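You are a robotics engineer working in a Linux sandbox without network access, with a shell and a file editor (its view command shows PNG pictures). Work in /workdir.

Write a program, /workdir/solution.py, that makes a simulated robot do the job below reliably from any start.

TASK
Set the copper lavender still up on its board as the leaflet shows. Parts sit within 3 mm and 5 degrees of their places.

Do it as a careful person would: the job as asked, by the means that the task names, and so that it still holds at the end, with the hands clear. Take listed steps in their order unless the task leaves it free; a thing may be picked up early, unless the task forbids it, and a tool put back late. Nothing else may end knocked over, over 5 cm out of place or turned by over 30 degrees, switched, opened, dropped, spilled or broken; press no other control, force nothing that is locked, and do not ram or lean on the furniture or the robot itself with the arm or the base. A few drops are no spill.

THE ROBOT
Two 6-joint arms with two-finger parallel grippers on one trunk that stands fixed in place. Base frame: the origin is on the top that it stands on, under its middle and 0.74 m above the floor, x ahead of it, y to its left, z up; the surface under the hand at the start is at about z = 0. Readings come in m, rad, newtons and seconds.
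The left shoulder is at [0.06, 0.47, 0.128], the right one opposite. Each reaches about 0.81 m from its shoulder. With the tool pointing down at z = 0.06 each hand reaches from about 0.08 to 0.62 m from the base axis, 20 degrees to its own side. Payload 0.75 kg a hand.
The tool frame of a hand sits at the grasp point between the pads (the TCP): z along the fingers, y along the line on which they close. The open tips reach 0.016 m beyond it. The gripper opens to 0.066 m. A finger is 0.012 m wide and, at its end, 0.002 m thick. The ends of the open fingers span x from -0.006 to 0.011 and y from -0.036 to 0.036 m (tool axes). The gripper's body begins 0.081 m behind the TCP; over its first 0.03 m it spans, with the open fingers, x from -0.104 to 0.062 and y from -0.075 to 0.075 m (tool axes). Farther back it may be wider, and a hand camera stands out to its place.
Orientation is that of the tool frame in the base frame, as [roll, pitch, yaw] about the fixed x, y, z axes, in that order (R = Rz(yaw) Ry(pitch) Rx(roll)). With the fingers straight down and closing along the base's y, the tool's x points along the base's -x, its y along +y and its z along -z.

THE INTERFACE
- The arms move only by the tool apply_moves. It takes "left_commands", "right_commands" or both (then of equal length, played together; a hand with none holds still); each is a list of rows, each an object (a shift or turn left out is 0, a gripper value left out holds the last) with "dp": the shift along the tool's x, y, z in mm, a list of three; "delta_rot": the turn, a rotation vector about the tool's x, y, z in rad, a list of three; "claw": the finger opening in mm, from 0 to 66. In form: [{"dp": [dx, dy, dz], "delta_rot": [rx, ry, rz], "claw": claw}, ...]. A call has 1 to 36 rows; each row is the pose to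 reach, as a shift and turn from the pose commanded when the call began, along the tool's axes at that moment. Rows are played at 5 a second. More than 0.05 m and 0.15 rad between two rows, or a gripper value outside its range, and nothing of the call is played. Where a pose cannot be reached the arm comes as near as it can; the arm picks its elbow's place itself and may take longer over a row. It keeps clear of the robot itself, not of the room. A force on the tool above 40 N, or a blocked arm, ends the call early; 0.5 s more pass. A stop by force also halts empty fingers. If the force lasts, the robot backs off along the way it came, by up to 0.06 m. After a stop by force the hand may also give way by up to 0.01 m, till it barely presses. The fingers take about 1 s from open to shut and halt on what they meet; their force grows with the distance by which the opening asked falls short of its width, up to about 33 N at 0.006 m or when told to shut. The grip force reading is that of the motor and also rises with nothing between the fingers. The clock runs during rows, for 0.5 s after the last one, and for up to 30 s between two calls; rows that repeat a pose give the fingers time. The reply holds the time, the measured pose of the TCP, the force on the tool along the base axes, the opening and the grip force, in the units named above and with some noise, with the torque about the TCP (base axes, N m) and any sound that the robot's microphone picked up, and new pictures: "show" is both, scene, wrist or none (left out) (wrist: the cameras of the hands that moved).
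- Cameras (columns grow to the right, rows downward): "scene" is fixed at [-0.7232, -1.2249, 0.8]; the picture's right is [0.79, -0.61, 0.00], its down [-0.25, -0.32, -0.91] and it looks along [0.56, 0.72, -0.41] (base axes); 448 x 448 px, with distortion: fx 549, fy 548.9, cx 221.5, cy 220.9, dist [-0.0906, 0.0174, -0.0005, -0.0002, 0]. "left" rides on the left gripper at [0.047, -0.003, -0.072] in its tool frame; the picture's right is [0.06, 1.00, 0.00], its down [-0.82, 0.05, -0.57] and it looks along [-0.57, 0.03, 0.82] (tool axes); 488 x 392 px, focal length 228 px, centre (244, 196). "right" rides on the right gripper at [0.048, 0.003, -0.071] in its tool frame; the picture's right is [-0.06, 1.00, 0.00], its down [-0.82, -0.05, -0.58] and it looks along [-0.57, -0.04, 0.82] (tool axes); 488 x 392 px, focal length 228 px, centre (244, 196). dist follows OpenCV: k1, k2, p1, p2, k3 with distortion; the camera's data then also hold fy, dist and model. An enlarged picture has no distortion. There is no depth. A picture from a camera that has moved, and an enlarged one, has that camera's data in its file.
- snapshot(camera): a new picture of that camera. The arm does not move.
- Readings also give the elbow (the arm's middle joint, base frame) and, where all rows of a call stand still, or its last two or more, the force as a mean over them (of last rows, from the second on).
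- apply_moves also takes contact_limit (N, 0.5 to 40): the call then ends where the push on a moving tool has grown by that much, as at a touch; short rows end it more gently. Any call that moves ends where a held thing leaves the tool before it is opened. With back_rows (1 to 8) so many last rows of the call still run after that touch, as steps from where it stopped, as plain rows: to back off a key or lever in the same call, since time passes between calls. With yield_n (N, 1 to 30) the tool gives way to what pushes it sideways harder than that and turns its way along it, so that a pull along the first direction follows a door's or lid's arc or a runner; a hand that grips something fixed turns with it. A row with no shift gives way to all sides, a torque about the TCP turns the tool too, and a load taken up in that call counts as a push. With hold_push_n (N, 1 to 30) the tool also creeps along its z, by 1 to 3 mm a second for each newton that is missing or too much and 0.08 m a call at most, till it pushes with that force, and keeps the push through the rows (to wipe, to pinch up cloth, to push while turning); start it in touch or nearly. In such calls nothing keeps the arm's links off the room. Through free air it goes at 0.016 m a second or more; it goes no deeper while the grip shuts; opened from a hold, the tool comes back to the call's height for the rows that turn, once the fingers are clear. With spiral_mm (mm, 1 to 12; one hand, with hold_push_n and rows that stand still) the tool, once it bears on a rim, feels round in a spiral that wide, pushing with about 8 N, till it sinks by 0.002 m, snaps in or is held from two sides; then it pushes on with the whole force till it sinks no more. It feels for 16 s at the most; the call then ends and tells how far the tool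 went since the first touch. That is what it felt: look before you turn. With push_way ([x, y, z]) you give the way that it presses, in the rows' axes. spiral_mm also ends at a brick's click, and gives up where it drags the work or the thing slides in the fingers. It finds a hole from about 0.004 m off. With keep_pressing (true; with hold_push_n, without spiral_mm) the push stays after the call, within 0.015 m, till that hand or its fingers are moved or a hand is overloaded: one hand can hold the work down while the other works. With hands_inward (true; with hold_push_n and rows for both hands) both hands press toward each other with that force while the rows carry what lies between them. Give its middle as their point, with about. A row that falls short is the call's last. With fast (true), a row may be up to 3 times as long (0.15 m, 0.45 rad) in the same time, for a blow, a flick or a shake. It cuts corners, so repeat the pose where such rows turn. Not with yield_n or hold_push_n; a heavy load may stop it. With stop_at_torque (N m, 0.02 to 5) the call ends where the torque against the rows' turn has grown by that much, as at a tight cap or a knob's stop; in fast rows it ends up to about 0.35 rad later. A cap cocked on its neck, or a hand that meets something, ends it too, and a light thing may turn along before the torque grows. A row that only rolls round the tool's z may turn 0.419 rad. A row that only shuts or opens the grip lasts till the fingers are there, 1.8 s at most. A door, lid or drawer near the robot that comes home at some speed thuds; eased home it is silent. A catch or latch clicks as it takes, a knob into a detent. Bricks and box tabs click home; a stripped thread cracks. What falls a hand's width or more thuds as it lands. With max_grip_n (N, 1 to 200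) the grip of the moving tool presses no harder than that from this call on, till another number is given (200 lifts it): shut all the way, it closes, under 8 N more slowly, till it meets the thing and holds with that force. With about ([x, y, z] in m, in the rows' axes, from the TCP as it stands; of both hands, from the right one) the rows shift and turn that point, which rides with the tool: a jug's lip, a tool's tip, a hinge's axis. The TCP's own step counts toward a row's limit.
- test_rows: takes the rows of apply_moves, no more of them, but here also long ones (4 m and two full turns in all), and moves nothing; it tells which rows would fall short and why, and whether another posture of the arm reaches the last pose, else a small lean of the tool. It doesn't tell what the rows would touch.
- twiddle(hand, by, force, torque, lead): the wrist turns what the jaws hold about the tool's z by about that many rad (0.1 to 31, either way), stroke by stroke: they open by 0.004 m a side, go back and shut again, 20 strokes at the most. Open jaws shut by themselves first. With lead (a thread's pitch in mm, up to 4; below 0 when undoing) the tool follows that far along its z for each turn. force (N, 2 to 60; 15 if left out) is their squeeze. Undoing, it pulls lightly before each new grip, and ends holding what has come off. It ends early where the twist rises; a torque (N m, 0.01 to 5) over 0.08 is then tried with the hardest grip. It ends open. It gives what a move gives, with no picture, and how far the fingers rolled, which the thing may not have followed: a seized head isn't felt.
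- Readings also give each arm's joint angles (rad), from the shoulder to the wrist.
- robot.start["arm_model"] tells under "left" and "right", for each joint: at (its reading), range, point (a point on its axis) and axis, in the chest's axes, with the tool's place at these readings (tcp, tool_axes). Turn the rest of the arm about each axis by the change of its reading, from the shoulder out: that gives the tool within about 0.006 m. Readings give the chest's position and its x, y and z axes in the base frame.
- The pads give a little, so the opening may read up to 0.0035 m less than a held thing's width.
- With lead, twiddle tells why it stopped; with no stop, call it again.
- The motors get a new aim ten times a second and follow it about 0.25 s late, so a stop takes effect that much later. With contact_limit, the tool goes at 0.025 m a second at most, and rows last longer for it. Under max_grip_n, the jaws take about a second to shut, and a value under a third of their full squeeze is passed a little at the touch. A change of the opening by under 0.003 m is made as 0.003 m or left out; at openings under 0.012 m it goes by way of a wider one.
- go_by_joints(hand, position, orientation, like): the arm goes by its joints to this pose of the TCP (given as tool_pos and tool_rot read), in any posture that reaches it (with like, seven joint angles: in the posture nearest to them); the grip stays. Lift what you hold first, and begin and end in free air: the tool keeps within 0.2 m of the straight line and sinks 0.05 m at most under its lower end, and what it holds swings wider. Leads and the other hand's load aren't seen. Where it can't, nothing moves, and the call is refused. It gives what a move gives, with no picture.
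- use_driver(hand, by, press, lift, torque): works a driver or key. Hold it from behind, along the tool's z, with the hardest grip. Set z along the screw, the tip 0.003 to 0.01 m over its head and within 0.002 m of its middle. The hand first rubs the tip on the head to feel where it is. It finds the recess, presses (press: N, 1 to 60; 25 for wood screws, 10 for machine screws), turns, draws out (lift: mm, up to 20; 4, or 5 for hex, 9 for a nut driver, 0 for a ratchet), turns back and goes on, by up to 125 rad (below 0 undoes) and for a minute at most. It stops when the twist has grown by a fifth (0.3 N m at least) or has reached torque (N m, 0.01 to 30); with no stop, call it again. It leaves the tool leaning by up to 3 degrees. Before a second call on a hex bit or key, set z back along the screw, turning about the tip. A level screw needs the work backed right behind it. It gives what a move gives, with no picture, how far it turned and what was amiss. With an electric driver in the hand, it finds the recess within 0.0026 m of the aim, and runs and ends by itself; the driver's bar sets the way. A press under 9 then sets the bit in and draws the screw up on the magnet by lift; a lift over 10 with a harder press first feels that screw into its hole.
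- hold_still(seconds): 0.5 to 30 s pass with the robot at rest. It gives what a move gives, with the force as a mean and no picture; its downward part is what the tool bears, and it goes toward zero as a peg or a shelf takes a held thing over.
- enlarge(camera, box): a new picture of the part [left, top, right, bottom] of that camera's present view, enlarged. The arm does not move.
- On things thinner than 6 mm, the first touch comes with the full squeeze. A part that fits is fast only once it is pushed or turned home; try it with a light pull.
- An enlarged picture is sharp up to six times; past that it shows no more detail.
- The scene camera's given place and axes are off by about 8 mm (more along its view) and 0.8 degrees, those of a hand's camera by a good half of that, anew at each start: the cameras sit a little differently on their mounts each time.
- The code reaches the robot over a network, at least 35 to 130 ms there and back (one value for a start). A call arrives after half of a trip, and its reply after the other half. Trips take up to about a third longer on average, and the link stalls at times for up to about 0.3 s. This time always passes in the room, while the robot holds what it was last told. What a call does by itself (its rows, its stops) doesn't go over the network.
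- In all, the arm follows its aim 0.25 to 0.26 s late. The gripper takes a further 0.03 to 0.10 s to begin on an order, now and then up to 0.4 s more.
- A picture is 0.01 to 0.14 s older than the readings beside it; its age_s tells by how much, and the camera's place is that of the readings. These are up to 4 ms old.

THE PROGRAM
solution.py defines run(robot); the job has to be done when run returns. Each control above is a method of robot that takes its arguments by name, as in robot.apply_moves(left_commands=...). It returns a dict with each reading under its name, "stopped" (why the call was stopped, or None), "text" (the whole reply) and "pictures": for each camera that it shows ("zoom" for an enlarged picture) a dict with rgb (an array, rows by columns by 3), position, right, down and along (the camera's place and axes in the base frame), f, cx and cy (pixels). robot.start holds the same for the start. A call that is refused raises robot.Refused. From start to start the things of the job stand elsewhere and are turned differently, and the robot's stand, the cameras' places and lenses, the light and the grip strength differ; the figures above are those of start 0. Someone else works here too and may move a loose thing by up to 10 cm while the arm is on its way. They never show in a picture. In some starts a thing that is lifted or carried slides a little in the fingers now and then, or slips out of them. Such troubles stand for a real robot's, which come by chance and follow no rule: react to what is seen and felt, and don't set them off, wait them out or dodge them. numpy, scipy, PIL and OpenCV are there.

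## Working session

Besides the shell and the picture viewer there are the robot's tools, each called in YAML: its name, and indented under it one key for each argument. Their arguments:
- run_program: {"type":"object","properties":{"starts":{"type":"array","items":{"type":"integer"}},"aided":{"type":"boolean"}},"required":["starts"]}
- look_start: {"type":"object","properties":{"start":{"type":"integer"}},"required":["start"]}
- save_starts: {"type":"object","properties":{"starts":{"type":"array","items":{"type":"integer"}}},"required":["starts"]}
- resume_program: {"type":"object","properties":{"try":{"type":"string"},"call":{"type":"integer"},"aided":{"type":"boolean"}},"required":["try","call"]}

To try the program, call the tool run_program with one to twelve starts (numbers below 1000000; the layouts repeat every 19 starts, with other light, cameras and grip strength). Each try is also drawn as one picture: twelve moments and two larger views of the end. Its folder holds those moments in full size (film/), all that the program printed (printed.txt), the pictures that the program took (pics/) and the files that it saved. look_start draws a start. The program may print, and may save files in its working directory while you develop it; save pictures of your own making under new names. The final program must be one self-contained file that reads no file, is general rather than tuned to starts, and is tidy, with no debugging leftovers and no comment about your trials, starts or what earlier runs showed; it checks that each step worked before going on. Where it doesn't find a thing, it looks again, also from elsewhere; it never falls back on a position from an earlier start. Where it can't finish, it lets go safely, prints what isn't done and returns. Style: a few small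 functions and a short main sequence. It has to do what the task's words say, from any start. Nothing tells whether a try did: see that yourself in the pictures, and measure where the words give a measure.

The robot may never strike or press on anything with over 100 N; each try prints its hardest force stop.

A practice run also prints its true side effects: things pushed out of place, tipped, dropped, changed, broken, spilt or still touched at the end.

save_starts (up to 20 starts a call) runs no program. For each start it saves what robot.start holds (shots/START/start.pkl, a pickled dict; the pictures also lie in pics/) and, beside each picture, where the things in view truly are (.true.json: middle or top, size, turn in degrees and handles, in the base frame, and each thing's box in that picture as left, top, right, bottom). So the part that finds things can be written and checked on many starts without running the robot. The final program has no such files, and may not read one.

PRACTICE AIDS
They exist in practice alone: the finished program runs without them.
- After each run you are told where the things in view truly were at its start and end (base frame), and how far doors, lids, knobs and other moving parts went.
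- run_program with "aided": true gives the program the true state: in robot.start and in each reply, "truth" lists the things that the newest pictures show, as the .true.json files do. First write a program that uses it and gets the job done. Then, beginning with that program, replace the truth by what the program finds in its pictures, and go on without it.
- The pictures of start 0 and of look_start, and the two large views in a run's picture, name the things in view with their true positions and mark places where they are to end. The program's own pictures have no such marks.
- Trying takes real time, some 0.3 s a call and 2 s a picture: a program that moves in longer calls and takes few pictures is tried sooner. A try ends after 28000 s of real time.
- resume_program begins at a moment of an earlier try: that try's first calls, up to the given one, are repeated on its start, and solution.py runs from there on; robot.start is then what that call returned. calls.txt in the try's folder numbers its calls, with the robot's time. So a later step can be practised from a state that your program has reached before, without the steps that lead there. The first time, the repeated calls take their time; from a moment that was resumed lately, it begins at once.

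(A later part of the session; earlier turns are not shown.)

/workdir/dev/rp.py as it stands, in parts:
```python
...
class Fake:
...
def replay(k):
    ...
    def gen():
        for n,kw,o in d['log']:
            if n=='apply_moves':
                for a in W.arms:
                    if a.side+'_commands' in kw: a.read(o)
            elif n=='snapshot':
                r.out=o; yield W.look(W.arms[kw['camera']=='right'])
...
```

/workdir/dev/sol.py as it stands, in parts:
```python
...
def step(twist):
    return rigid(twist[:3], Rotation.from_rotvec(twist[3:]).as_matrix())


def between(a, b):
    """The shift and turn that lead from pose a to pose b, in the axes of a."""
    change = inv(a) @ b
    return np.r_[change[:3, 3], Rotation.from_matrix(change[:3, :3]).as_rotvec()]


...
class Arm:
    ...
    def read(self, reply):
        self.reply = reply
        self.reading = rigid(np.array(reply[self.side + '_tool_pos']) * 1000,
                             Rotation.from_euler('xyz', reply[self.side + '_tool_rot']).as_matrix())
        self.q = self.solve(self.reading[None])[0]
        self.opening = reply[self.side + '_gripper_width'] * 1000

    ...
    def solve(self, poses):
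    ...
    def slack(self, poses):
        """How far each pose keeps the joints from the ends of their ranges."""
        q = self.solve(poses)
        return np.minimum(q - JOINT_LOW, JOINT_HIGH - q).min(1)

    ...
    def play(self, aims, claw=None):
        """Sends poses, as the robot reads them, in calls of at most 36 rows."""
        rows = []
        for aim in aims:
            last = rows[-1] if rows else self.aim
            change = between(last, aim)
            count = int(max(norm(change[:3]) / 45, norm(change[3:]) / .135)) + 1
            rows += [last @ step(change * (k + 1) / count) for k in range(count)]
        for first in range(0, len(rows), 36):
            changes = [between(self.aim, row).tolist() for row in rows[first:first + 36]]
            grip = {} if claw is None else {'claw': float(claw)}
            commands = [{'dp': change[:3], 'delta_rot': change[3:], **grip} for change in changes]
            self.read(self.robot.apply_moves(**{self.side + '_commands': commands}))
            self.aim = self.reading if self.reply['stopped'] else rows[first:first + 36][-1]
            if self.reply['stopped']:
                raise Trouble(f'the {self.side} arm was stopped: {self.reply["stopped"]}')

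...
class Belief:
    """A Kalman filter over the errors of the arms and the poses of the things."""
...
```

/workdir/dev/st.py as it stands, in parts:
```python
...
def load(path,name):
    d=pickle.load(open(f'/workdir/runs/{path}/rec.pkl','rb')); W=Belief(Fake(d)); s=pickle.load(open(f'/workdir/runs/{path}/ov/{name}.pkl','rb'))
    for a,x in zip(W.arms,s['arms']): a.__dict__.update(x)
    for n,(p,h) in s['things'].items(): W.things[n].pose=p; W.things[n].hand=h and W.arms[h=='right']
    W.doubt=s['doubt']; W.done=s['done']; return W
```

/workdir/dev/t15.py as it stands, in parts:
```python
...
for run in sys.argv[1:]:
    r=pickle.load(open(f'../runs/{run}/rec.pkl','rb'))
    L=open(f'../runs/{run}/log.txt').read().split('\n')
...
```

run_program:
  starts: [104,105,106,107,108,109,110,117,118,98,113,115]
  aided: true

```text
start 104: the program ran to its end; ended at 704 s after 361 calls; force stops 0; side effects: none; picture: runs/024_start104/film.png
truly, at the start (base frame, m): spirit burner middle [0.274, 0.255, 0.016], turned 25.0 degrees; iron stove ring middle [0.039, 0.229, 0.024], turned 170.0 degrees; copper boiler middle [0.434, 0.196, 0.032], turned -59.0 degrees; copper column middle [0.458, 0.365, 0.025], turned -96.0 degrees; lavender sieve middle [0.447, 0.018, 0.017], turned -25.0 degrees; copper onion head middle [0.151, 0.331, 0.031], turned 68.0 degrees; blue glass flask middle [0.161, -0.158, 0.02], turned -165.0 degrees; copper cooler middle [0.265, -0.387, 0.046], turned 23.0 degrees; swan neck pipe middle [0.408, -0.328, 0.077], turned -105.0 degrees; pipe holder middle [0.408, -0.328, 0.045], turned -105.0 degrees; leaflet middle [0.634, 0.007, 0.133], turned -86.0 degrees
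truly, at the end (base frame, m): spirit burner middle [0.32, 0.095, 0.03], turned 14.0 degrees; iron stove ring middle [0.321, 0.095, 0.038], turned -148.0 degrees; copper boiler middle [0.321, 0.094, 0.085], turned -69.0 degrees; copper column middle [0.321, 0.095, 0.134], turned -136.0 degrees; copper onion head middle [0.32, 0.095, 0.182], turned 67.0 degrees; blue glass flask middle [0.32, -0.116, 0.034], turned -145.0 degrees; copper cooler middle [0.32, -0.065, 0.108], turned -90.0 degrees; swan neck pipe middle [0.32, 0.025, 0.201], turned -90.0 degrees; pipe holder middle [0.407, -0.327, 0.045], turned -105.0 degrees
calibrated True
the still is set up
real s 816 cpu 39 calls 361

start 105: the program ran to its end; ended at 659 s after 332 calls; force stops 0; side effects: none; picture: runs/024_start105/film.png
truly, at the start (base frame, m): spirit burner middle [0.421, 0.444, 0.016], turned 66.0 degrees; iron stove ring middle [0.199, 0.272, 0.024], turned -107.0 degrees; copper boiler middle [0.48, 0.019, 0.032], turned -86.0 degrees; copper column middle [0.34, 0.36, 0.025], turned -151.0 degrees; lavender sieve middle [0.251, 0.161, 0.017], turned -58.0 degrees; copper onion head middle [0.51, 0.369, 0.031], turned -173.0 degrees; blue glass flask middle [0.213, -0.095, 0.02], turned 157.0 degrees; copper cooler middle [0.344, -0.314, 0.046], turned -14.0 degrees; swan neck pipe middle [0.484, -0.271, 0.077], turned -89.0 degrees; pipe holder middle [0.484, -0.271, 0.045], turned -89.0 degrees; leaflet middle [0.669, -0.042, 0.133], turned -97.0 degrees
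truly, at the end (base frame, m): spirit burner middle [0.371, 0.145, 0.03], turned 16.0 degrees; iron stove ring middle [0.37, 0.144, 0.038], turned -96.0 degrees; copper boiler middle [0.371, 0.144, 0.085], turned -115.0 degrees; copper column middle [0.37, 0.145, 0.134], turned 180.0 degrees; copper onion head middle [0.37, 0.145, 0.182], turned 148.0 degrees; blue glass flask middle [0.37, -0.067, 0.034], turned 176.0 degrees; copper cooler middle [0.37, -0.015, 0.108], turned -89.0 degrees; swan neck pipe middle [0.37, 0.075, 0.201], turned -90.0 degrees; pipe holder middle [0.481, -0.27, 0.045], turned -88.0 degrees
calibrated True
the still is set up
real s 809 cpu 39 calls 332

start 106: the program ran to its end; ended at 864 s after 415 calls; force stops 0; side effects: none; picture: runs/024_start106/film.png
truly, at the start (base frame, m): spirit burner middle [0.503, 0.026, 0.016], turned 49.0 degrees; iron stove ring middle [0.23, 0.221, 0.024], turned 36.0 degrees; copper boiler middle [0.247, 0.071, 0.032], turned -127.0 degrees; copper column middle [0.532, 0.273, 0.025], turned -142.0 degrees; lavender sieve middle [0.506, -0.081, 0.017], turned 80.0 degrees; copper onion head middle [0.421, 0.158, 0.031], turned 100.0 degrees; blue glass flask middle [0.538, -0.413, 0.02], turned -139.0 degrees; copper cooler middle [0.221, -0.193, 0.046], turned 173.0 degrees; swan neck pipe middle [0.383, -0.408, 0.077], turned -62.0 degrees; pipe holder middle [0.383, -0.408, 0.045], turned -62.0 degrees; leaflet middle [0.704, -0.057, 0.133], turned -89.0 degrees
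truly, at the end (base frame, m): spirit burner middle [0.369, -0.006, 0.03], turned 27.0 degrees; iron stove ring middle [0.37, -0.005, 0.038], turned 6.0 degrees; copper boiler middle [0.369, -0.005, 0.085], turned -137.0 degrees; copper column middle [0.368, -0.008, 0.138], turned -170.0 degrees; lavender sieve middle [0.368, -0.009, 0.139], turned 124.0 degrees; copper onion head middle [0.421, 0.158, 0.031], turned 100.0 degrees; blue glass flask middle [0.538, -0.413, 0.02], turned -139.0 degrees; copper cooler middle [0.221, -0.193, 0.046], turned 173.0 degrees; swan neck pipe middle [0.383, -0.408, 0.077], turned -62.0 degrees; pipe holder middle [0.383, -0.408, 0.045], turned -62.0 degrees
calibrated True
what stands on the board is not as it was
the sieve cannot be gripped where it is
the sieve was not found
the sieve was not found
the sieve was not found
the sieve was not found
too many troubles
real s 887 cpu 61 calls 415

start 107: the program ran to its end; ended at 722 s after 362 calls; force stops 0; side effects: none; picture: runs/024_start107/film.png
truly, at the start (base frame, m): spirit burner middle [0.225, 0.282, 0.016], turned 4.0 degrees; iron stove ring middle [0.097, 0.164, 0.024], turned 80.0 degrees; copper boiler middle [0.517, 0.097, 0.032], turned 39.0 degrees; copper column middle [0.366, 0.268, 0.025], turned -83.0 degrees; lavender sieve middle [0.594, 0.261, 0.017], turned -95.0 degrees; copper onion head middle [0.189, 0.014, 0.031], turned -12.0 degrees; blue glass flask middle [0.244, -0.26, 0.02], turned -168.0 degrees; copper cooler middle [0.192, -0.104, 0.046], turned 33.0 degrees; swan neck pipe middle [0.49, -0.395, 0.077], turned -120.0 degrees; pipe holder middle [0.49, -0.395, 0.045], turned -120.0 degrees; leaflet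 middle [0.714, -0.094, 0.133], turned -91.0 degrees
truly, at the end (base frame, m): spirit burner middle [0.369, 0.044, 0.03], turned 3.0 degrees; iron stove ring middle [0.37, 0.044, 0.038], turned 108.0 degrees; copper boiler middle [0.37, 0.045, 0.085], turned 28.0 degrees; copper column middle [0.369, 0.045, 0.134], turned -103.0 degrees; copper onion head middle [0.369, 0.044, 0.182], turned 8.0 degrees; blue glass flask middle [0.37, -0.167, 0.034], turned -127.0 degrees; copper cooler middle [0.37, -0.116, 0.108], turned -90.0 degrees; swan neck pipe middle [0.37, -0.026, 0.201], turned -90.0 degrees; pipe holder middle [0.49, -0.394, 0.045], turned -120.0 degrees
calibrated True
the still is set up
real s 851 cpu 40 calls 362

start 108: the program ran to its end; ended at 674 s after 347 calls; force stops 0; side effects: none; picture: runs/024_start108/film.png
truly, at the start (base frame, m): spirit burner middle [0.151, 0.103, 0.016], turned -8.0 degrees; iron stove ring middle [0.317, 0.48, 0.024], turned -38.0 degrees; copper boiler middle [0.483, 0.019, 0.032], turned -33.0 degrees; copper column middle [0.313, 0.286, 0.025], turned 72.0 degrees; lavender sieve middle [0.238, 0.019, 0.017], turned 86.0 degrees; copper onion head middle [0.216, 0.349, 0.031], turned 118.0 degrees; blue glass flask middle [0.407, -0.205, 0.02], turned -143.0 degrees; copper cooler middle [0.252, -0.285, 0.046], turned 101.0 degrees; swan neck pipe middle [0.508, -0.252, 0.077], turned -91.0 degrees; leaflet middle [0.683, 0.031, 0.133], turned -89.0 degrees; pipe holder middle [0.508, -0.252, 0.045], turned -91.0 degrees
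truly, at the end (base frame, m): iron stove ring middle [0.371, 0.144, 0.038], turned -87.0 degrees; copper boiler middle [0.37, 0.144, 0.085], turned -44.0 degrees; copper column middle [0.37, 0.144, 0.134], turned 71.0 degrees; copper onion head middle [0.369, 0.144, 0.182], turned 94.0 degrees; blue glass flask middle [0.371, -0.066, 0.034], turned -113.0 degrees; copper cooler middle [0.37, -0.016, 0.108], turned -90.0 degrees; swan neck pipe middle [0.37, 0.074, 0.201], turned -90.0 degrees; pipe holder middle [0.507, -0.252, 0.045], turned -91.0 degrees
calibrated True
the left arm was stopped: stopped in row 7 (left hand): the held thing left the tool; the commanded pose is now the measured one
the still is set up
real s 815 cpu 41 calls 347

start 109: the program ran to its end; ended at 659 s after 342 calls; force stops 0; side effects: none; picture: runs/024_start109/film.png
truly, at the start (base frame, m): spirit burner middle [0.328, 0.348, 0.016], turned 118.0 degrees; iron stove ring middle [0.12, 0.188, 0.024], turned 88.0 degrees; copper boiler middle [0.161, 0.021, 0.032], turned -87.0 degrees; copper column middle [0.298, 0.479, 0.025], turned -31.0 degrees; lavender sieve middle [0.374, 0.228, 0.017], turned 19.0 degrees; copper onion head middle [0.183, 0.324, 0.031], turned -98.0 degrees; blue glass flask middle [0.241, -0.243, 0.02], turned -128.0 degrees; copper cooler middle [0.087, -0.153, 0.046], turned 90.0 degrees; swan neck pipe middle [0.38, -0.265, 0.077], turned -114.0 degrees; pipe holder middle [0.38, -0.265, 0.045], turned -114.0 degrees; leaflet middle [0.618, 0.123, 0.133], turned -83.0 degrees
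truly, at the end (base frame, m): spirit burner middle [0.321, 0.095, 0.03], turned 87.0 degrees; iron stove ring middle [0.32, 0.094, 0.038], turned 106.0 degrees; copper boiler middle [0.32, 0.094, 0.085], turned -59.0 degrees; copper column middle [0.32, 0.094, 0.134], turned -81.0 degrees; copper onion head middle [0.32, 0.095, 0.182], turned -98.0 degrees; blue glass flask middle [0.32, -0.117, 0.034], turned -88.0 degrees; copper cooler middle [0.32, -0.066, 0.108], turned -90.0 degrees; swan neck pipe middle [0.32, 0.024, 0.201], turned -90.0 degrees; pipe holder middle [0.38, -0.265, 0.045], turned -114.0 degrees
calibrated True
the still is set up
real s 800 cpu 42 calls 342

start 110: the program ran to its end; ended at 700 s after 361 calls; force stops 0; side effects: none; picture: runs/024_start110/film.png
truly, at the start (base frame, m): spirit burner middle [0.232, -0.019, 0.016], turned 6.0 degrees; iron stove ring middle [0.18, 0.346, 0.024], turned -10.0 degrees; copper boiler middle [0.199, 0.187, 0.032], turned -29.0 degrees; copper column middle [0.301, 0.307, 0.025], turned 31.0 degrees; lavender sieve middle [0.524, 0.063, 0.017], turned -37.0 degrees; copper onion head middle [0.461, 0.366, 0.031], turned -132.0 degrees; blue glass flask middle [0.122, -0.034, 0.02], turned 126.0 degrees; copper cooler middle [0.349, -0.177, 0.046], turned 21.0 degrees; swan neck pipe middle [0.488, -0.258, 0.077], turned -103.0 degrees; pipe holder middle [0.488, -0.258, 0.045], turned -103.0 degrees; leaflet middle [0.694, 0.072, 0.133], turned -91.0 degrees
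truly, at the end (base frame, m): spirit burner middle [0.37, 0.144, 0.03], turned 25.0 degrees; iron stove ring middle [0.371, 0.144, 0.038], turned -3.0 degrees; copper boiler middle [0.371, 0.144, 0.085], turned -20.0 degrees; copper column middle [0.371, 0.144, 0.134], turned 20.0 degrees; copper onion head middle [0.37, 0.145, 0.182], turned -162.0 degrees; blue glass flask middle [0.371, -0.067, 0.034], turned 117.0 degrees; copper cooler middle [0.37, -0.015, 0.108], turned -90.0 degrees; swan neck pipe middle [0.37, 0.075, 0.201], turned -90.0 degrees; pipe holder middle [0.488, -0.258, 0.045], turned -103.0 degrees
calibrated True
the still is set up
real s 859 cpu 41 calls 361

start 117: the program ran to its end; ended at 793 s after 400 calls; force stops 0; side effects: none; picture: runs/024_start117/film.png
truly, at the start (base frame, m): spirit burner middle [0.278, 0.543, 0.016], turned -81.0 degrees; iron stove ring middle [0.221, 0.388, 0.024], turned -115.0 degrees; copper boiler middle [0.509, 0.077, 0.032], turned 97.0 degrees; copper column middle [0.486, 0.483, 0.025], turned -53.0 degrees; lavender sieve middle [0.255, 0.162, 0.017], turned 127.0 degrees; copper onion head middle [0.368, 0.413, 0.031], turned -35.0 degrees; blue glass flask middle [0.198, 0.046, 0.02], turned 105.0 degrees; copper cooler middle [0.243, -0.084, 0.046], turned -159.0 degrees; swan neck pipe middle [0.463, -0.123, 0.077], turned -106.0 degrees; pipe holder middle [0.463, -0.123, 0.045], turned -106.0 degrees; leaflet middle [0.687, 0.017, 0.133], turned -94.0 degrees
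truly, at the end (base frame, m): spirit burner middle [0.371, 0.195, 0.03], turned -140.0 degrees; iron stove ring middle [0.371, 0.195, 0.038], turned -130.0 degrees; copper boiler middle [0.371, 0.194, 0.085], turned 97.0 degrees; copper column middle [0.37, 0.195, 0.134], turned -84.0 degrees; copper onion head middle [0.37, 0.194, 0.182], turned -64.0 degrees; blue glass flask middle [0.369, -0.017, 0.034], turned 125.0 degrees; copper cooler middle [0.369, 0.034, 0.108], turned -93.0 degrees; swan neck pipe middle [0.37, 0.124, 0.201], turned -90.0 degrees; pipe holder middle [0.46, -0.12, 0.045], turned -105.0 degrees
calibrated True
the column is not where it was
the left arm was stopped: stopped in row 11 (left hand): the held thing left the tool; the commanded pose is now the measured one
the pipe is not seated yet
the still is set up
real s 928 cpu 47 calls 400

start 118: the program ran to its end; ended at 1194 s after 516 calls; force stops 1, the hardest at 40 N; side effects: none; picture: runs/024_start118/film.png
truly, at the start (base frame, m): iron stove ring middle [0.252, 0.457, 0.024], turned -19.0 degrees; copper boiler middle [0.176, 0.141, 0.032], turned -85.0 degrees; copper column middle [0.37, 0.488, 0.025], turned -43.0 degrees; lavender sieve middle [0.256, 0.322, 0.017], turned 34.0 degrees; copper onion head middle [0.408, 0.387, 0.031], turned 162.0 degrees; blue glass flask middle [0.115, 0.038, 0.02], turned -11.0 degrees; copper cooler middle [0.464, 0.056, 0.046], turned 91.0 degrees; swan neck pipe middle [0.447, -0.174, 0.077], turned -125.0 degrees; pipe holder middle [0.447, -0.174, 0.045], turned -125.0 degrees
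truly, at the end (base frame, m): iron stove ring middle [0.321, 0.195, 0.038], turned -60.0 degrees; copper boiler middle [0.321, 0.196, 0.085], turned -73.0 degrees; copper column middle [0.321, 0.196, 0.134], turned -110.0 degrees; copper onion head middle [0.321, 0.195, 0.182], turned 125.0 degrees; blue glass flask middle [0.32, -0.016, 0.034], turned 10.0 degrees; copper cooler middle [0.319, 0.034, 0.108], turned -90.0 degrees; swan neck pipe middle [0.32, 0.125, 0.201], turned -90.0 degrees; pipe holder middle [0.447, -0.173, 0.045], turned -125.0 degrees
calibrated True
the right arm was stopped: stopped in row 3 (right hand): the force on the tool passed its limit at 40 N (the readings are from after the stop) (hand on the other arm); the commanded pose is now the measured one
the boiler is not where it was
the column is not where it was
the cooler is not where it was
the still is set up
real s 1209 cpu 50 calls 516

start 98: the program ran to its end; ended at 731 s after 370 calls; force stops 0; side effects: none; picture: runs/024_start98/film.png
truly, at the start (base frame, m): spirit burner middle [0.278, 0.543, 0.016], turned -81.0 degrees; iron stove ring middle [0.221, 0.388, 0.024], turned -115.0 degrees; copper boiler middle [0.509, 0.077, 0.032], turned 97.0 degrees; copper column middle [0.486, 0.483, 0.025], turned -53.0 degrees; lavender sieve middle [0.255, 0.162, 0.017], turned 127.0 degrees; copper onion head middle [0.368, 0.413, 0.031], turned -35.0 degrees; blue glass flask middle [0.198, 0.046, 0.02], turned 105.0 degrees; copper cooler middle [0.243, -0.084, 0.046], turned -159.0 degrees; swan neck pipe middle [0.463, -0.123, 0.077], turned -106.0 degrees; pipe holder middle [0.463, -0.123, 0.045], turned -106.0 degrees; leaflet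 middle [0.687, 0.017, 0.133], turned -94.0 degrees
truly, at the end (base frame, m): spirit burner middle [0.37, 0.195, 0.03], turned -141.0 degrees; iron stove ring middle [0.37, 0.194, 0.038], turned -125.0 degrees; copper boiler middle [0.371, 0.194, 0.085], turned 93.0 degrees; copper column middle [0.371, 0.195, 0.134], turned -94.0 degrees; copper onion head middle [0.371, 0.195, 0.182], turned -64.0 degrees; blue glass flask middle [0.369, -0.017, 0.034], turned 125.0 degrees; copper cooler middle [0.37, 0.034, 0.108], turned -90.0 degrees; swan neck pipe middle [0.37, 0.125, 0.201], turned -90.0 degrees; pipe holder middle [0.46, -0.12, 0.045], turned -106.0 degrees
calibrated True
the still is set up
real s 858 cpu 40 calls 370

start 113: the program ran to its end; ended at 734 s after 372 calls; force stops 0; side effects: none; picture: runs/024_start113/film.png
truly, at the start (base frame, m): spirit burner middle [0.447, 0.102, 0.016], turned -131.0 degrees; iron stove ring middle [0.136, 0.053, 0.024], turned 152.0 degrees; copper boiler middle [0.144, 0.286, 0.032], turned 54.0 degrees; copper column middle [0.464, 0.009, 0.025], turned 116.0 degrees; lavender sieve middle [0.448, 0.31, 0.017], turned -125.0 degrees; copper onion head middle [0.568, 0.335, 0.031], turned 173.0 degrees; blue glass flask middle [0.24, -0.274, 0.02], turned -171.0 degrees; copper cooler middle [0.286, -0.369, 0.046], turned -155.0 degrees; swan neck pipe middle [0.426, -0.27, 0.077], turned -74.0 degrees; pipe holder middle [0.426, -0.27, 0.045], turned -74.0 degrees; leaflet middle [0.639, -0.019, 0.133], turned -88.0 degrees
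truly, at the end (base frame, m): spirit burner middle [0.32, 0.094, 0.03], turned -152.0 degrees; iron stove ring middle [0.32, 0.095, 0.038], turned 172.0 degrees; copper boiler middle [0.321, 0.094, 0.085], turned 72.0 degrees; copper column middle [0.32, 0.095, 0.134], turned 114.0 degrees; copper onion head middle [0.32, 0.095, 0.182], turned 130.0 degrees; blue glass flask middle [0.32, -0.116, 0.034], turned -180.0 degrees; copper cooler middle [0.32, -0.065, 0.108], turned -89.0 degrees; swan neck pipe middle [0.32, 0.026, 0.201], turned -90.0 degrees; pipe holder middle [0.425, -0.269, 0.045], turned -74.0 degrees
calibrated True
the still is set up
real s 864 cpu 40 calls 372

start 115: the program ran to its end; ended at 493 s after 230 calls; force stops 3, the hardest at 40 N; side effects: none; picture: runs/024_start115/film.png
truly, at the start (base frame, m): spirit burner middle [0.374, 0.455, 0.016], turned 91.0 degrees; iron stove ring middle [0.225, 0.3, 0.024], turned 140.0 degrees; copper boiler middle [0.379, 0.351, 0.032], turned 102.0 degrees; copper column middle [0.25, 0.459, 0.025], turned 76.0 degrees; copper onion head middle [0.669, 0.422, 0.031], turned 57.0 degrees; blue glass flask middle [0.182, -0.088, 0.02], turned -89.0 degrees; copper cooler middle [0.159, 0.108, 0.046], turned 40.0 degrees; swan neck pipe middle [0.399, -0.245, 0.077], turned -65.0 degrees; pipe holder middle [0.399, -0.245, 0.045], turned -65.0 degrees
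truly, at the end (base frame, m): spirit burner middle [0.37, 0.194, 0.03], turned 106.0 degrees; iron stove ring middle [0.246, 0.281, 0.024], turned 135.0 degrees; copper boiler middle [0.472, 0.35, 0.032], turned 103.0 degrees; copper column middle [0.25, 0.459, 0.025], turned 76.0 degrees; lavender sieve middle [0.484, 0.198, 0.017], turned 77.0 degrees; copper onion head middle [0.669, 0.422, 0.031], turned 57.0 degrees; blue glass flask middle [0.182, -0.088, 0.02], turned -89.0 degrees; copper cooler middle [0.159, 0.108, 0.046], turned 40.0 degrees; swan neck pipe middle [0.399, -0.245, 0.077], turned -65.0 degrees; leaflet middle [0.699, 0.1, 0.133], turned -90.0 degrees; pipe holder middle [0.399, -0.245, 0.045], turned -65.0 degrees
calibrated True
the left arm was stopped: stopped in row 3 (right hand): the force on the tool passed its limit at 40 N (the readings are from after the stop) (hand on the other arm); the commanded pose is now the measured one
the left hand has no clear way
the left hand has no clear way
the left hand has no clear way
the right arm was stopped: stopped in row 3 (right hand): the force on the tool passed its limit at 40 N (the readings are from after the stop); the commanded pose is now the measured one
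the right arm was stopped: stopped in row 2 (right hand): the force on the tool passed its limit at 40 N (the readings are from after the stop); the commanded pose is now the measured one
too many troubles
real s 460 cpu 25 calls 230
```

```bash
cd /workdir/runs; for k in 115 118; do echo == $k; grep -n -m1 -B26 -A16 "STOP" 024_start$k/log.txt | cut -d- -f2- | cut -c1-210; done; echo == 106; awk '/move_part  sieve/{f=1} f' 024_start106/log.txt | grep -v 'look_out' | cut -c1-200 | head -44
```

```text
== 115
72   reach 6 [ -2.  -10.3  -0.4] [-1.1 -6.7 -0.5] [-0.  -2.9  0.1] [-0.1 -2.9  0.2] [ 0.  -2.3 -0.6] [ 0.5 -2.3  1. ] turn [ 0.4 -0.1 -2.2]
73   fit burner 0.95 at [377.81 458.95  -0.04] d [-0.13 -0.07  0.01] [ 0. -0.  0.]
79   reach 6 [-0.  -2.8  0.1] [-0.3 -3.   0.4] [-0.4 -2.6 -0.9] [ 0.2 -3.1  0.1] [-0.5 -2.7 -0.6] [ 0.5 -2.6 -0.6] turn [ 0.2 -0.3 -2.3]
80   fit burner 0.97 at [377.62 458.91  -0.01] d [-0.19 -0.04  0.03] [-0.  0.  0.]
86   reach 6 [ 0.7 -2.5  0.2] [-0.4 -3.   0.2] [-0.5 -2.2 -0.4] [-0.2 -3.1 -0. ] [ 0.6 -2.8 -0.2] [-0.  -3.1  0.9] turn [ 0.1 -0.2 -2.2]
87   TRUTH burner [374. 455.  16.] -> [371. 453.  16.] 90.0 {'tilt': 0, 'foot_top_z': [0.0, 0.031]}
88   width 41.9
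88 place  burner 
89 look_out  right    
91   post [322.86  57.58 102.15  46.5   32.87  -1.18]
93   fit burner 0.91 at [379.06 185.88  47.57] d [-3.16  2.37 -0.43] [ 1.   0.1 -0. ]
98   reach 5 [ 9.4 -9.2 -0.1] [ 5.2 -4.8 -0.2] [ 2.3 -2.3  0.6] [ 1.5 -1.6 -0.2] [ 1.1 -1.1 -0.6] turn [-0.1 -0.5  2.3]
100   fit burner 0.96 at [376.99 193.52  28.6 ] d [ 0.64 -0.65  1.19] [-0.6 -0.1 -0.1]
106   reach 6 [ 0.9 -0.8  0.1] [ 1.2 -1.   0.1] [ 1.4 -1.2  0.4] [ 0.7 -1.1  0.1] [ 1.7 -1.6 -0.4] [ 0.7 -0.9 -0.5] turn [ 0.1 -0.1  2.4]
106 lower  burner 
112   fit burner 0.94 at [376.89 193.86  16.44] d [ 0.49 -0.74  0.47] [-3.2 -1.9  0. ]
112   seated burner False [ 1.42 -1.62  2.44] [-3.6 -2.9  0.1] support 17.6
117   fit burner 0.97 at [375.37 195.46  14.58] d [-0.18  0.64 -0.07] [ 4.1  2.4 -0. ]
117   seated burner True [0.05 0.26 0.58] [-0.3 -0.5  0. ] support 16.4
117 let_go  left  
122   fit burner 0.91 at [376.06 194.71  14.73] d [ 0.09  0.04 -0.18] [ 0.1 -0.4 -0. ]
122   seated burner True [0.53 0.65 0.73] [0.3 0.8 0. ] support 
122 move_part  ring 
122 plan_move  ring  
122   plan 0.0 left tilt 0
122 pick  ring left 
47:124   STOP stopped in row 3 (right hand): the force on the tool passed its limit at 40 N (the readings are from after the stop) (hand on the other arm); the commanded pose is now the measured one [418.85 200
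124   !! pick Trouble('the left arm was stopped: stopped in row 3 (right hand): the force on the tool passed its limit at 40 N (the readings are from after the stop) (hand on the other arm); the commanded pose 
124   !! move_part Trouble('the left arm was stopped: stopped in row 3 (right hand): the force on the tool passed its limit at 40 N (the readings are from after the stop) (hand on the other arm); the commanded 
124 recover  ring
124 free_hands 
127 search  ring
127 look_round  
128 look_out  left    
130   post [ 393.9   338.13  199.89 -167.83    6.56    1.22]
130 look_out  left    
132   post [ 69.5  266.22 195.66  12.06   8.44  -0.43]
132 look_out  left    
134   post [217.94 447.61 221.65 -84.05  31.28   0.48]
134   fit ring 0.98 at [231.04 298.69  -0.28] d [-0.73 -0.61 -0.3 ] [-0.6 -0.4 -0. ]
134   found ring [231.04 298.69  -0.28] [-0.01  0.01  1.  ] 0
134 move_part  ring 
134 plan_move  ring  
== 118
62 plan_move  burner  
62   plan 0.0 left tilt 0
62 pick  burner left 
66   fit burner 0.95 at [159.3  310.57   0.15] d [ 1.17 -2.15  0.12] [ 0. -0.  0.]
67   reach 1 [ 1.1 -0.  -0.2] turn [-0.3 -0.1  0.2]
68   fit burner 0.96 at [158.81 311.02   0.2 ] d [-0.49  0.45  0.06] [ 0. -0.  0.]
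71   reach 3 [ 0.1 -1.   0.2] [1.  0.1 0.8] [ 0.5 -0.2  0.2] turn [-0.3 -0.4  0.4]
72   fit burner 0.97 at [158.66 311.09   0.24] d [-0.15  0.07  0.03] [ 0. -0.  0.]
74   width 41.6
74 place  burner 
75 look_out  right    
77   post [282.33  72.7  105.8   48.19  34.02  -2.06]
79   fit burner 0.97 at [318.26 193.91  50.27] d [-0.66 -0.11  1.46] [ 0.6  0.3 -0. ]
80   reach 1 [ 0.2 -0.8  1.1] turn [ 0.1 -0.3  0.2]
82   fit burner 0.98 at [321.16 198.48  28.93] d [-0.9   0.86 -0.08] [-0.2 -0.1 -0. ]
85   reach 3 [1.5 0.3 0.7] [-0.4  0.7 -0.7] [0.3 0.1 0.9] turn [-0.  -0.3  0.1]
85 lower  burner 
88   fit burner 0.97 at [322.36 198.01  14.73] d [-0.08 -0.42  0.06] [-0.1  0.2  0.1]
88   seated burner True [ 0.34 -0.85  0.73] [-0.1 -0.2  0. ] support 15.8
88 let_go  left  
93   fit burner 0.94 at [322.43 198.14  14.57] d [ 0.1   0.11 -0.26] [ 0.4 -0.3  0. ]
93   seated burner True [0.53 0.62 0.57] [0.5 0.3 0. ] support 
93 move_part  ring 
93 plan_move  ring  
93   plan 0.0 left tilt 0
93 pick  ring left 
42:94   STOP stopped in row 3 (right hand): the force on the tool passed its limit at 40 N (the readings are from after the stop) (hand on the other arm); the commanded pose is now the measured one [331.07 124.
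94   !! pick Trouble('the right arm was stopped: stopped in row 3 (right hand): the force on the tool passed its limit at 40 N (the readings are from after the stop) (hand on the other arm); the commanded pose 
94   !! move_part Trouble('the right arm was stopped: stopped in row 3 (right hand): the force on the tool passed its limit at 40 N (the readings are from after the stop) (hand on the other arm); the commanded 
94 recover  ring
94 free_hands 
97 search  ring
97 look_round  
97 look_out  left    
99   post [370.03 349.37 192.2  132.55   8.3   -1.34]
99 look_out  left    
101   post [175.73 611.37 199.02 -59.87   6.11   1.09]
101 look_out  left    
103   post [160.74 367.75 215.65  46.97  32.23   2.54]
103   fit ring 0.97 at [250.35 460.45  -0.19] d [ 1.   -1.92 -0.1 ] [ 0.1 -0.3 -0. ]
103   found ring [250.35 460.45  -0.19] [-0. -0.  1.] 0
103 move_part  ring 
103 plan_move  ring  
== 106
199 move_part  sieve 
199 plan_move  sieve  
199   plan 0.7 right tilt 20
199 pick  sieve right 
203   fit sieve 0.91 at [506.95 -82.16  -0.  ] d [ 0.54 -1.18 -0.01] [ 0. -0. -0.]
205   reach 2 [ 2.  -0.3  7.7] [ 1.1 -0.8  3.9] turn [ 0.  -0.5 -0.2]
206   fit sieve 0.91 at [506.63 -82.41   0.01] d [-0.31 -0.25  0.02] [-0.  0.  0.]
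208   reach 2 [-1.3 -1.1 -1.2] [ 0.3  0.9 -0. ] turn [-0.   0.1 -0.2]
209   fit sieve 0.92 at [506.74 -82.27   0.03] d [0.1  0.13 0.02] [-0.  0. -0.]
211   width 10.3
211 place  sieve 
214   post [326.65 121.04 248.78 -72.18  60.81  -0.08]
216   fit sieve 0.89 at [365.73  -5.33 190.88] d [-0.43  0.03  1.75] [ 0.2 -0.1 -0. ]
217   reach 1 [0.1 0.2 4.5] turn [-0.2 -0.3 -0.2]
219   fit sieve 0.91 at [368.1   -5.27 172.79] d [-0.18 -0.51 -0.82] [-0.6  0.2  0.1]
224   reach 5 [0.3 0.2 1.7] [-0.2 -0.7  0.4] [ 0.7 -0.4  1.3] [ 0.8 -0.6  1. ] [ 0.1 -0.2 -1.7] turn [-0.4 -0.4  0. ]
224 lower  sieve 
228   seated sieve True [0.08 0.11 1.67] [ 0.5 -1.3 -0. ] support 6.6
228 let_go  right  
231   TRUTH column [369.  -6. 134.] -> [368.  -8. 138.] -170.0 {'tilt': 22, 'foot_top_z': [0.1, 0.175]}
231   TRUTH sieve [368.  -6. 136.] -> [368.  -9. 139.] 124.0 {'tilt': 22, 'foot_top_z': [0.11, 0.168]}
233   fit board,burner,ring,boiler,column 0.55 at [367.42  -5.15 109.29] d [-0. -0.  0.] [-0. -0.  0.]
233   fit board,burner,ring,boiler,column 0.56 at [367.42  -5.15 109.29] d [ 0.  0. -0.] [-0. -0.  0.]
233   fit board,burner,ring,boiler,column 0.57 at [367.42  -5.15 109.29] d [ 0.  0. -0.] [ 0.  0. -0.]
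233   !! move_part Trouble('what stands on the board is not as it was')
233 recover  sieve
233 free_hands 
236 search  sieve
236 look_round  
238   post [ 284.04 -153.07  254.67   59.66    6.36   -0.48]
240   post [202.12  -6.4  252.3    0.41   7.14  -0.52]
242   post [ 419.28 -161.25  253.82  108.14    6.85   -0.12]
242   fit sieve 0.86 at [350.36 -17.1   16.33] d [12.92  3.29  2.33] [ 4.1 -7.9  0.2]
242   found sieve [350.36 -17.1   16.33] [-0.14 -0.07  0.99] 0
242 inspect 
244   post [298.68 111.51 168.97 -60.53  35.13   0.72]
246   post [259.53 -84.07 169.28  36.22  35.09  -0.47]
248   fit column 0.37 at [367.35  -4.9  109.48] d [-0.    0.06 -0.02] [-0.  0. -0.]
248   fit column 0.45 at [368.04  -4.51 108.86] d [ 0.26  0.75 -0.62] [ 0.   0.  -0.1]
248   fit column 0.37 at [368.09  -4.48 108.84] d [ 0.02  0.05 -0.01] [-0.  0. -0.]
248 search  column
248 look_round  
252   post [ 284.81 -150.15  248.66   60.07    6.85   -0.48]
254   post [199.63  -4.29 249.43   0.44   7.3   -0.26]
```

```bash
cd /workdir/dev && cat > t21.py <<'E'
from rp import *
np.set_printoptions(precision=1,suppress=True,linewidth=200)
for run,last in (('024_start115',126),('024_start118',96)):
    d=pickle.load(open(f'../runs/{run}/rec.pkl','rb')); W=Belief(Fake(d)); print(run)
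    for i,(n,kw,o) in enumerate(d['log'][:last]):
        if n!='apply_moves': continue
        for a in W.arms:
            c=kw.get(a.side+'_commands')
            if not c: continue
            aims=np.array([a.aim@step(np.r_[r['dp'],r['delta_rot']]) for r in c]); a.read(o); a.aim=a.reading if o['stopped'] else aims[-1]
            e=between(a.aim,a.reading); head=o['text'].split('time_s')[0].strip().replace('\n',' ')
            if i<62 or i>last-7: print(i+1,a.side[0],len(c),a.reading[:3,3].round(),(a.reading-a.aim)[:3,3],np.degrees(e[3:]),'slack',a.slack(aims).min().round(2),head[:230] if len(head)>40 else '')
    del d
E
OMP_NUM_THREADS=1 python t21.py
```

```text
024_start115
1 r 8 [ 300. -431.  291.] [ 0.9 -0.6 -5.8] [-0.1  0.8 -0. ] slack 0.34 
2 l 14 [229.  70. 302.] [-1.6  1.1  0.7] [-0.5 -0.2  0.1] slack 0.18 
4 l 15 [301. 208. 290.] [ 2.7 -4.6 -6. ] [0.1 1.3 0. ] slack 0.17 
6 l 13 [241. 112. 230.] [-1.1  3.6  0.1] [-0.7 -0.3  0.2] slack 0.43 
8 l 13 [290. 271. 240.] [ 1.5 -1.3 -2.8] [-0.1  0.9  0.1] slack 0.51 
10 l 14 [412. 161. 272.] [-0.1  1.4  1.5] [-0.   0.4 -0.4] slack 0.19 
12 l 22 [301. 429. 291.] [ 3.5 -1.2 -0.6] [0.3 0.2 0.6] slack 0.2 
13 r 15 [231. -70. 297.] [ 0.8 -1.  -4.7] [ 0.8 -0.5  0. ] slack 0.18 
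15 r 15 [ 300. -208.  290.] [ 1.4  4.  -5.1] [ 0.2  1.4 -0.1] slack 0.19 
17 r 13 [ 242. -109.  230.] [-0.6 -2.7 -3.5] [ 1.1 -0.2 -0.1] slack 0.43 
19 r 13 [ 289. -272.  238.] [ 0.1  0.2 -3.4] [ 0.4  0.7 -0.3] slack 0.51 
21 r 14 [ 413. -163.  274.] [ 1.1 -1.6 -0.1] [0.2 0.5 0.4] slack 0.19 
23 r 22 [ 300. -429.  292.] [3.2 1.7 0.2] [ 0.2 -0.1 -0.7] slack 0.2 
24 l 16 [254.  46. 314.] [ 0.8  0.8 -1. ] [ 0.2 -0.7 -0. ] slack -0.4 
26 l 15 [324. 178. 309.] [ 2.4 -5.9 -8.5] [-0.2  1.4 -0.1] slack -0.24 
28 l 13 [267.  79. 249.] [-0.4  1.9  0.3] [-0.9 -0.2 -0. ] slack 0.33 
30 l 13 [314. 239. 259.] [ 0.4 -3.3 -4.7] [-0.4  0.9  0. ] slack 0.37 
32 l 14 [430. 138. 285.] [0.2 0.7 0.9] [-0.3  0.2 -0.4] slack -0.4 
34 l 21 [299. 430. 291.] [ 4.3 -1.4 -1. ] [0.3 0.1 0.5] slack -0.34 
35 r 16 [252. -46. 315.] [-1.1 -0.1 -1.7] [ 0.2 -0.8 -0. ] slack -0.39 
37 r 15 [ 324. -179.  309.] [ 1.8  4.9 -7.8] [ 0.4  1.5 -0.1] slack -0.26 
39 r 13 [269. -80. 248.] [ 0.8 -2.9 -2.3] [ 1.1 -0.1  0.1] slack 0.33 
41 r 13 [ 315. -240.  259.] [ 0.9  1.9 -4.3] [ 0.5  0.9 -0. ] slack 0.37 
43 r 14 [ 429. -138.  291.] [ 0.7 -0.1  5.4] [1.4 0.4 0. ] slack -0.39 
45 r 21 [ 290. -428.  290.] [ 2.8  0.9 -1.3] [ 0.3  0.1 -0.5] slack -0.4 
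46 l 21 [352. 389. 387.] [ 3.  -3.6 -3.3] [ 0.8 -0.4 -0.1] slack 0.05 
48 l 9 [251. 343. 319.] [ 2.4 -2.8 -1.5] [-0.1  0.7  0.1] slack 0.11 
50 l 23 [394. 300. 347.] [-2.7 -0.   1.7] [-0.1 -0.   0.5] slack -0.04 
52 l 11 [459. 450. 337.] [ -4.5 -10.7   0.9] [ 0.6 -0.1 -1.9] slack -0.09 
54 l 9 [296. 415. 287.] [  0.3 -17.4  -3.5] [ 0.1  0.6 -2.1] slack -0.07 
55 r 22 [ 346. -390.  384.] [ 1.   2.5 -2.5] [-0.7 -0.1  0.1] slack 0.0 
57 r 9 [ 247. -343.  319.] [ 2.8  3.2 -0.8] [0.3 0.8 0.2] slack 0.07 
59 r 23 [ 390. -304.  349.] [-2.9  0.4  1.3] [ 0.2 -0.3 -0.3] slack -0.09 
61 r 11 [ 432. -402.  341.] [-26.2  60.9   3.5] [-0.6 -0.2 13.1] slack -0.14 
123 r 23 [397. 104.  92.] [ 105.1  532.  -198.7] [  0.7 -30.4 -25.1] slack 0.28 
124 l 17 [414. 202.  84.] [0. 0. 0.] [ 0.  0. -0.] slack 0.57 
125 l 22 [291. 435. 292.] [2.1 1.6 1.5] [ 1.  -0.1  0.3] slack 0.33 
126 l 4 [291. 435. 291.] [1.9 1.7 1.3] [ 1.  -0.1  0.2] slack 0.33 
024_start118
1 r 8 [ 300. -428.  290.] [ 1.9  1.9 -7.2] [ 0.2  1.2 -0.1] slack 0.34 
2 l 13 [228.  68. 301.] [-2.7 -1.3 -0.5] [-0.5 -0.4  0.2] slack 0.18 
4 l 15 [299. 210. 291.] [ 0.7 -2.5 -5.8] [ 0.3  1.  -0.3] slack 0.18 
6 l 13 [242. 111. 232.] [0.5 2.3 0.2] [-0.7 -0.1  0.1] slack 0.43 
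8 l 13 [291. 269. 240.] [ 1.3 -1.9 -3.4] [-0.2  0.6  0.1] slack 0.5 
10 l 14 [413. 162. 272.] [1.9 0.8 0.2] [-0.1  0.  -0.5] slack 0.2 
12 l 22 [301. 431. 290.] [ 2.3  0.3 -2.1] [0.3 0.2 0.2] slack 0.19 
13 r 15 [230. -70. 298.] [-1.5 -0.3 -3.8] [ 0.8 -0.4 -0.2] slack 0.18 
15 r 15 [ 301. -210.  291.] [ 2.1  3.7 -6.1] [0.1 1.6 0.1] slack 0.18 
17 r 13 [ 243. -110.  230.] [-0.3 -2.8 -2.6] [ 1.1  0.  -0.1] slack 0.43 
19 r 13 [ 290. -270.  239.] [ 0.9  2.4 -4.5] [ 0.3  0.9 -0.3] slack 0.51 
21 r 14 [ 411. -163.  273.] [-0.9 -1.2 -0.4] [-0.1  0.5  0.3] slack 0.19 
23 r 22 [ 301. -430.  291.] [ 4.1  1.5 -1.7] [ 0.1  0.2 -0.1] slack 0.21 
24 l 16 [252.  45. 316.] [ 0.8 -0.8 -0.4] [ 0.6 -0.8  0.1] slack -0.4 
26 l 15 [324. 180. 311.] [ 2.4 -3.3 -6.9] [-0.2  1.5 -0.2] slack -0.26 
28 l 13 [266.  81. 249.] [-0.3  2.7 -0.7] [-0.7 -0.5  0. ] slack 0.33 
30 l 13 [314. 241. 259.] [ 0.7 -0.8 -4.4] [-0.3  0.9  0. ] slack 0.38 
32 l 14 [430. 138. 284.] [ 0.6  0.5 -0.9] [ 0.   0.1 -0.5] slack -0.4 
34 l 21 [298. 429. 290.] [ 2.6 -1.8 -2. ] [0.3 0.  0.6] slack -0.33 
35 r 16 [252. -45. 314.] [-1.2  1.5 -2.3] [ 0.  -1.  -0.3] slack -0.39 
37 r 15 [ 325. -179.  310.] [ 2.7  6.  -8.7] [0.2 1.6 0.1] slack -0.27 
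39 r 13 [268. -79. 247.] [-0.3 -1.9 -3.6] [ 1.1 -0.4  0. ] slack 0.33 
41 r 13 [ 315. -242.  258.] [ 2.   1.8 -5.7] [ 0.6  1.2 -0.4] slack 0.38 
43 r 14 [ 433. -136.  268.] [  3.5   2.8 -18.5] [-2.2  1.1  0.5] slack -0.39 
45 r 22 [ 293. -437.  289.] [ 3.9  0.2 -2.2] [ 0.2  0.  -0.4] slack -0.4 
46 l 22 [356. 382. 390.] [ 2.5 -1.8 -3.2] [ 0.6 -0.3  0. ] slack 0.08 
48 l 9 [253. 334. 317.] [ 1.8 -1.7 -2.7] [-0.1  0.6 -0. ] slack 0.15 
50 l 23 [398. 291. 349.] [-0.8  0.9  1.5] [0.  0.1 0.3] slack -0.0 
52 l 11 [467. 451. 340.] [-0.6 -1.5  1.6] [ 0.6 -0.   0. ] slack -0.05 
54 l 9 [303. 425. 290.] [ 1.4  0.3 -1.4] [ 0.3  0.7 -0. ] slack -0.05 
55 r 22 [ 349. -396.  388.] [ 3.7  3.4 -3.2] [-0.7  0.1 -0.2] slack 0.01 
57 r 9 [ 251. -347.  323.] [ 1.9  3.5 -1. ] [ 0.   1.1 -0.2] slack 0.07 
59 r 23 [ 391. -310.  352.] [-2.1 -0.3  1.8] [ 0.5 -0.2 -0.2] slack -0.08 
61 r 11 [ 429. -408.  346.] [-27.6  58.9   6.2] [-1.  -0.5 12.9] slack -0.13 
91 l 11 [321. 188.  74.] [ -1.    1.9 -11.4] [-0.3  1.8 -0.1] slack 0.64 
94 r 24 [338. 114.  86.] [0. 0. 0.] [-0.  0. -0.] slack 0.28 
95 l 24 [310. 432. 288.] [12.   7.6 -1.3] [-2.3  0.6 -0.2] slack 0.37 
96 l 4 [310. 432. 287.] [11.8  7.7 -1.4] [-2.3  0.6 -0.5] slack 0.37 
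```

```bash
cd /workdir/dev && cat > t22.py <<'E'
from rp import *
np.set_printoptions(precision=2,suppress=True,linewidth=200)
d=pickle.load(open(f'../runs/024_start115/rec.pkl','rb')); W=Belief(Fake(d))
print(d['log'][60][2]['text'][:900]); print(d['log'][60][2].keys())
print(d['start']['arm_model']['right'])
for i,(n,kw,o) in enumerate(d['log'][:124]):
    for a in W.arms:
        c=kw.get(a.side+'_commands')
        if not c: continue
        aims=np.array([a.aim@step(np.r_[r['dp'],r['delta_rot']]) for r in c]); a.read(o); a.aim=a.reading if o['stopped'] else aims[-1]
        if (a.side=='right' and i>42) or 48<i<55: print(i+1,a.side[0],(a.reading-a.aim)[:3,3].round(),'aim',a.solve(aims[-1:])[0],'q',a.q,'J',o[a.side+'_joint angles'],'|',o['text'].split('\n')[0][:150])
E
OMP_NUM_THREADS=1 python t22.py
```

```text
time_s: 128.5
left_tool_pos: [0.2943, 0.4149, 0.2863]
left_tool_rot: [3.142, -0.018, 3.045]
left_force: [5.6, -1.1, 1.7]
left_torque: [-0.02, 0.16, -0.06]
left_gripper_width: 0.066
left_grip_force: 0.0
left_joint angles: [0.229, -0.361, 0.0, 1.744, 0.002, 1.777, 0.133]
left_elbow: [0.0111, 0.4812, 0.4299]
right_tool_pos: [0.4321, -0.4021, 0.3408]
right_tool_rot: [3.124, -0.154, 2.983]
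right_force: [-14.8, -1.2, -12.0]
right_torque: [0.1, -0.28, -0.02]
right_gripper_width: 0.066
right_grip_force: 0.1
right_joint angles: [0.147, 0.279, 0.0, 0.813, 0.077, 2.19, 0.347]
right_elbow: [0.198, -0.4489, 0.4]
right hand out of reach, approached as far as the arm can: row 7 (row 7: joint 5 at its end (1 is at the shoulder); short by 0.022 m and 0.07 rad)
right joints allow a turn about the tool's z of: [2.618, -3.316]
chest position: [-0.0003, -0.0001, 0.1283]
chest axes: [[1.0, 0.0, 0.0], [0.0, 1.
dict_keys(['stopped', 'text', 'time_s', 'left_tool_pos', 'left_tool_rot', 'left_force', 'left_torque', 'left_gripper_width', 'left_grip_force', 'left_joint angles', 'left_elbow', 'right_tool_pos', 'right_tool_rot', 'right_force', 'right_torque', 'right_gripper_width', 'right_grip_force', 'right_joint angles', 'right_elbow', 'right hand out of reach, approached as far as the arm can', "right joints allow a turn about the tool's z of", 'chest position', 'chest axes', 'truth', 'pictures'])
{'at': [0.0007, -0.06685, 0.0, 1.72857, 0.00209, 1.49051, -0.00175], 'range': [[-3.05433, 3.05433], [-1.81514, 1.22173], [0.0, 0.0], [0.03491, 3.10669], [-3.05433, 3.05433], [-1.8326, 2.19911], [-3.05433, 3.05433]], 'point': [[0.06, -0.47, -0.048], [0.06, -0.47, 0.0], [0.06, -0.47, 0.0], [0.0994, -0.47, 0.3033], [0.2986, -0.4698, 0.2852], [0.3982, -0.4697, 0.2761], [0.397, -0.4695, 0.1713]], 'axis': [[0.0, 0.0, 1.0], [-0.0008, 1.0, 0.0], [0.0, 0.0, 0.0], [-0.0008, 1.0, 0.0], [0.9959, 0.0008, -0.0909], [-0.0006, 1.0, 0.0021], [-0.0107, 0.0021, -0.9999]], 'slides': [False, False, False, False, False, False, False], 'tcp': [0.3961, -0.4693, 0.0763], 'tool_axes': [[-0.9999, -0.0015, 0.0099], [-0.0015, 1.0, 0.0021], [-0.01, 0.0021, -0.9999]]}
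45 r [ 3.  1. -1.] aim [ 0.14 -0.36  1.73  0.05  1.84 -0.02] q [ 0.15 -0.35  1.72  0.04  1.84 -0.02] J [0.145, -0.351, 0.0, 1.724, 0.045, 1.836, -0.026] | time_s: 95.4
50 l [-3. -0.  2.] aim [-0.43  0.22  0.88 -0.09  2.11 -1.07] q [-0.43  0.21  0.88 -0.09  2.11 -1.07] J [0.431, 0.213, 0.0, 0.881, 0.087, 2.115, 1.065] | time_s: 108.1
52 l [ -4. -11.   1.] aim [-0.02  0.38  0.67  0.    2.21 -0.01] q [-0.04  0.36  0.7  -0.01  2.2  -0.08] J [0.045, 0.358, 0.0, 0.702, 0.014, 2.199, 0.073] | time_s: 110.7
54 l [  0. -17.  -3.] aim [-0.16 -0.37  1.74  0.    1.79 -0.03] q [-0.23 -0.36  1.74 -0.    1.78 -0.13] J [0.227, -0.356, 0.0, 1.738, 0.003, 1.78, 0.133] | time_s: 113.4
55 r [ 1.  2. -3.] aim [ 0.51 -0.19  1.28 -0.39  1.93 -2.06] q [ 0.52 -0.18  1.28 -0.39  1.93 -2.05] J [0.517, -0.176, 0.0, 1.278, -0.396, 1.934, -2.047] | time_s: 118.4
57 r [ 3.  3. -1.] aim [ 0.82 -0.29  1.6  -0.28  2.05 -1.17] q [ 0.83 -0.28  1.6  -0.3   2.05 -1.16] J [0.827, -0.274, 0.0, 1.599, -0.297, 2.047, -1.157] | time_s: 121.0
59 r [-3.  0.  1.] aim [0.4  0.23 0.86 0.13 2.15 1.01] q [0.41 0.22 0.87 0.12 2.16 1.01] J [0.412, 0.223, 0.0, 0.867, 0.124, 2.155, 1.011] | time_s: 126.3
61 r [-26.  61.   4.] aim [ 0.    0.4   0.64  0.04  2.26 -0.04] q [0.15 0.28 0.81 0.08 2.19 0.35] J [0.147, 0.279, 0.0, 0.813, 0.077, 2.19, 0.347] | time_s: 128.5
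63 r [-11.  97.  -1.] aim [ 0.14 -0.36  1.74  0.05  1.82 -0.02] q [ 0.53 -0.29  1.67  0.05  1.8   0.61] J [0.527, -0.288, 0.0, 1.672, 0.052, 1.803, 0.606] | time_s: 141.2
90 r [ 74.  83. -12.] aim [ 1.18  0.17  1.9  -0.16  0.55  0.3 ] q [ 1.16  0.54  1.34 -0.28  0.82  0.54] J [1.155, 0.541, 0.0, 1.34, -0.274, 0.822, 0.539] | time_s: 222.1
123 r [ 105.  532. -199.] aim [ 0.14 -0.34  1.72  0.05  1.84 -0.03] q [ 1.12  1.12  0.23 -0.27  1.4   0.5 ] J [1.121, 1.114, 0.0, 0.248, -0.272, 1.391, 0.499] | time_s: 279.3
```

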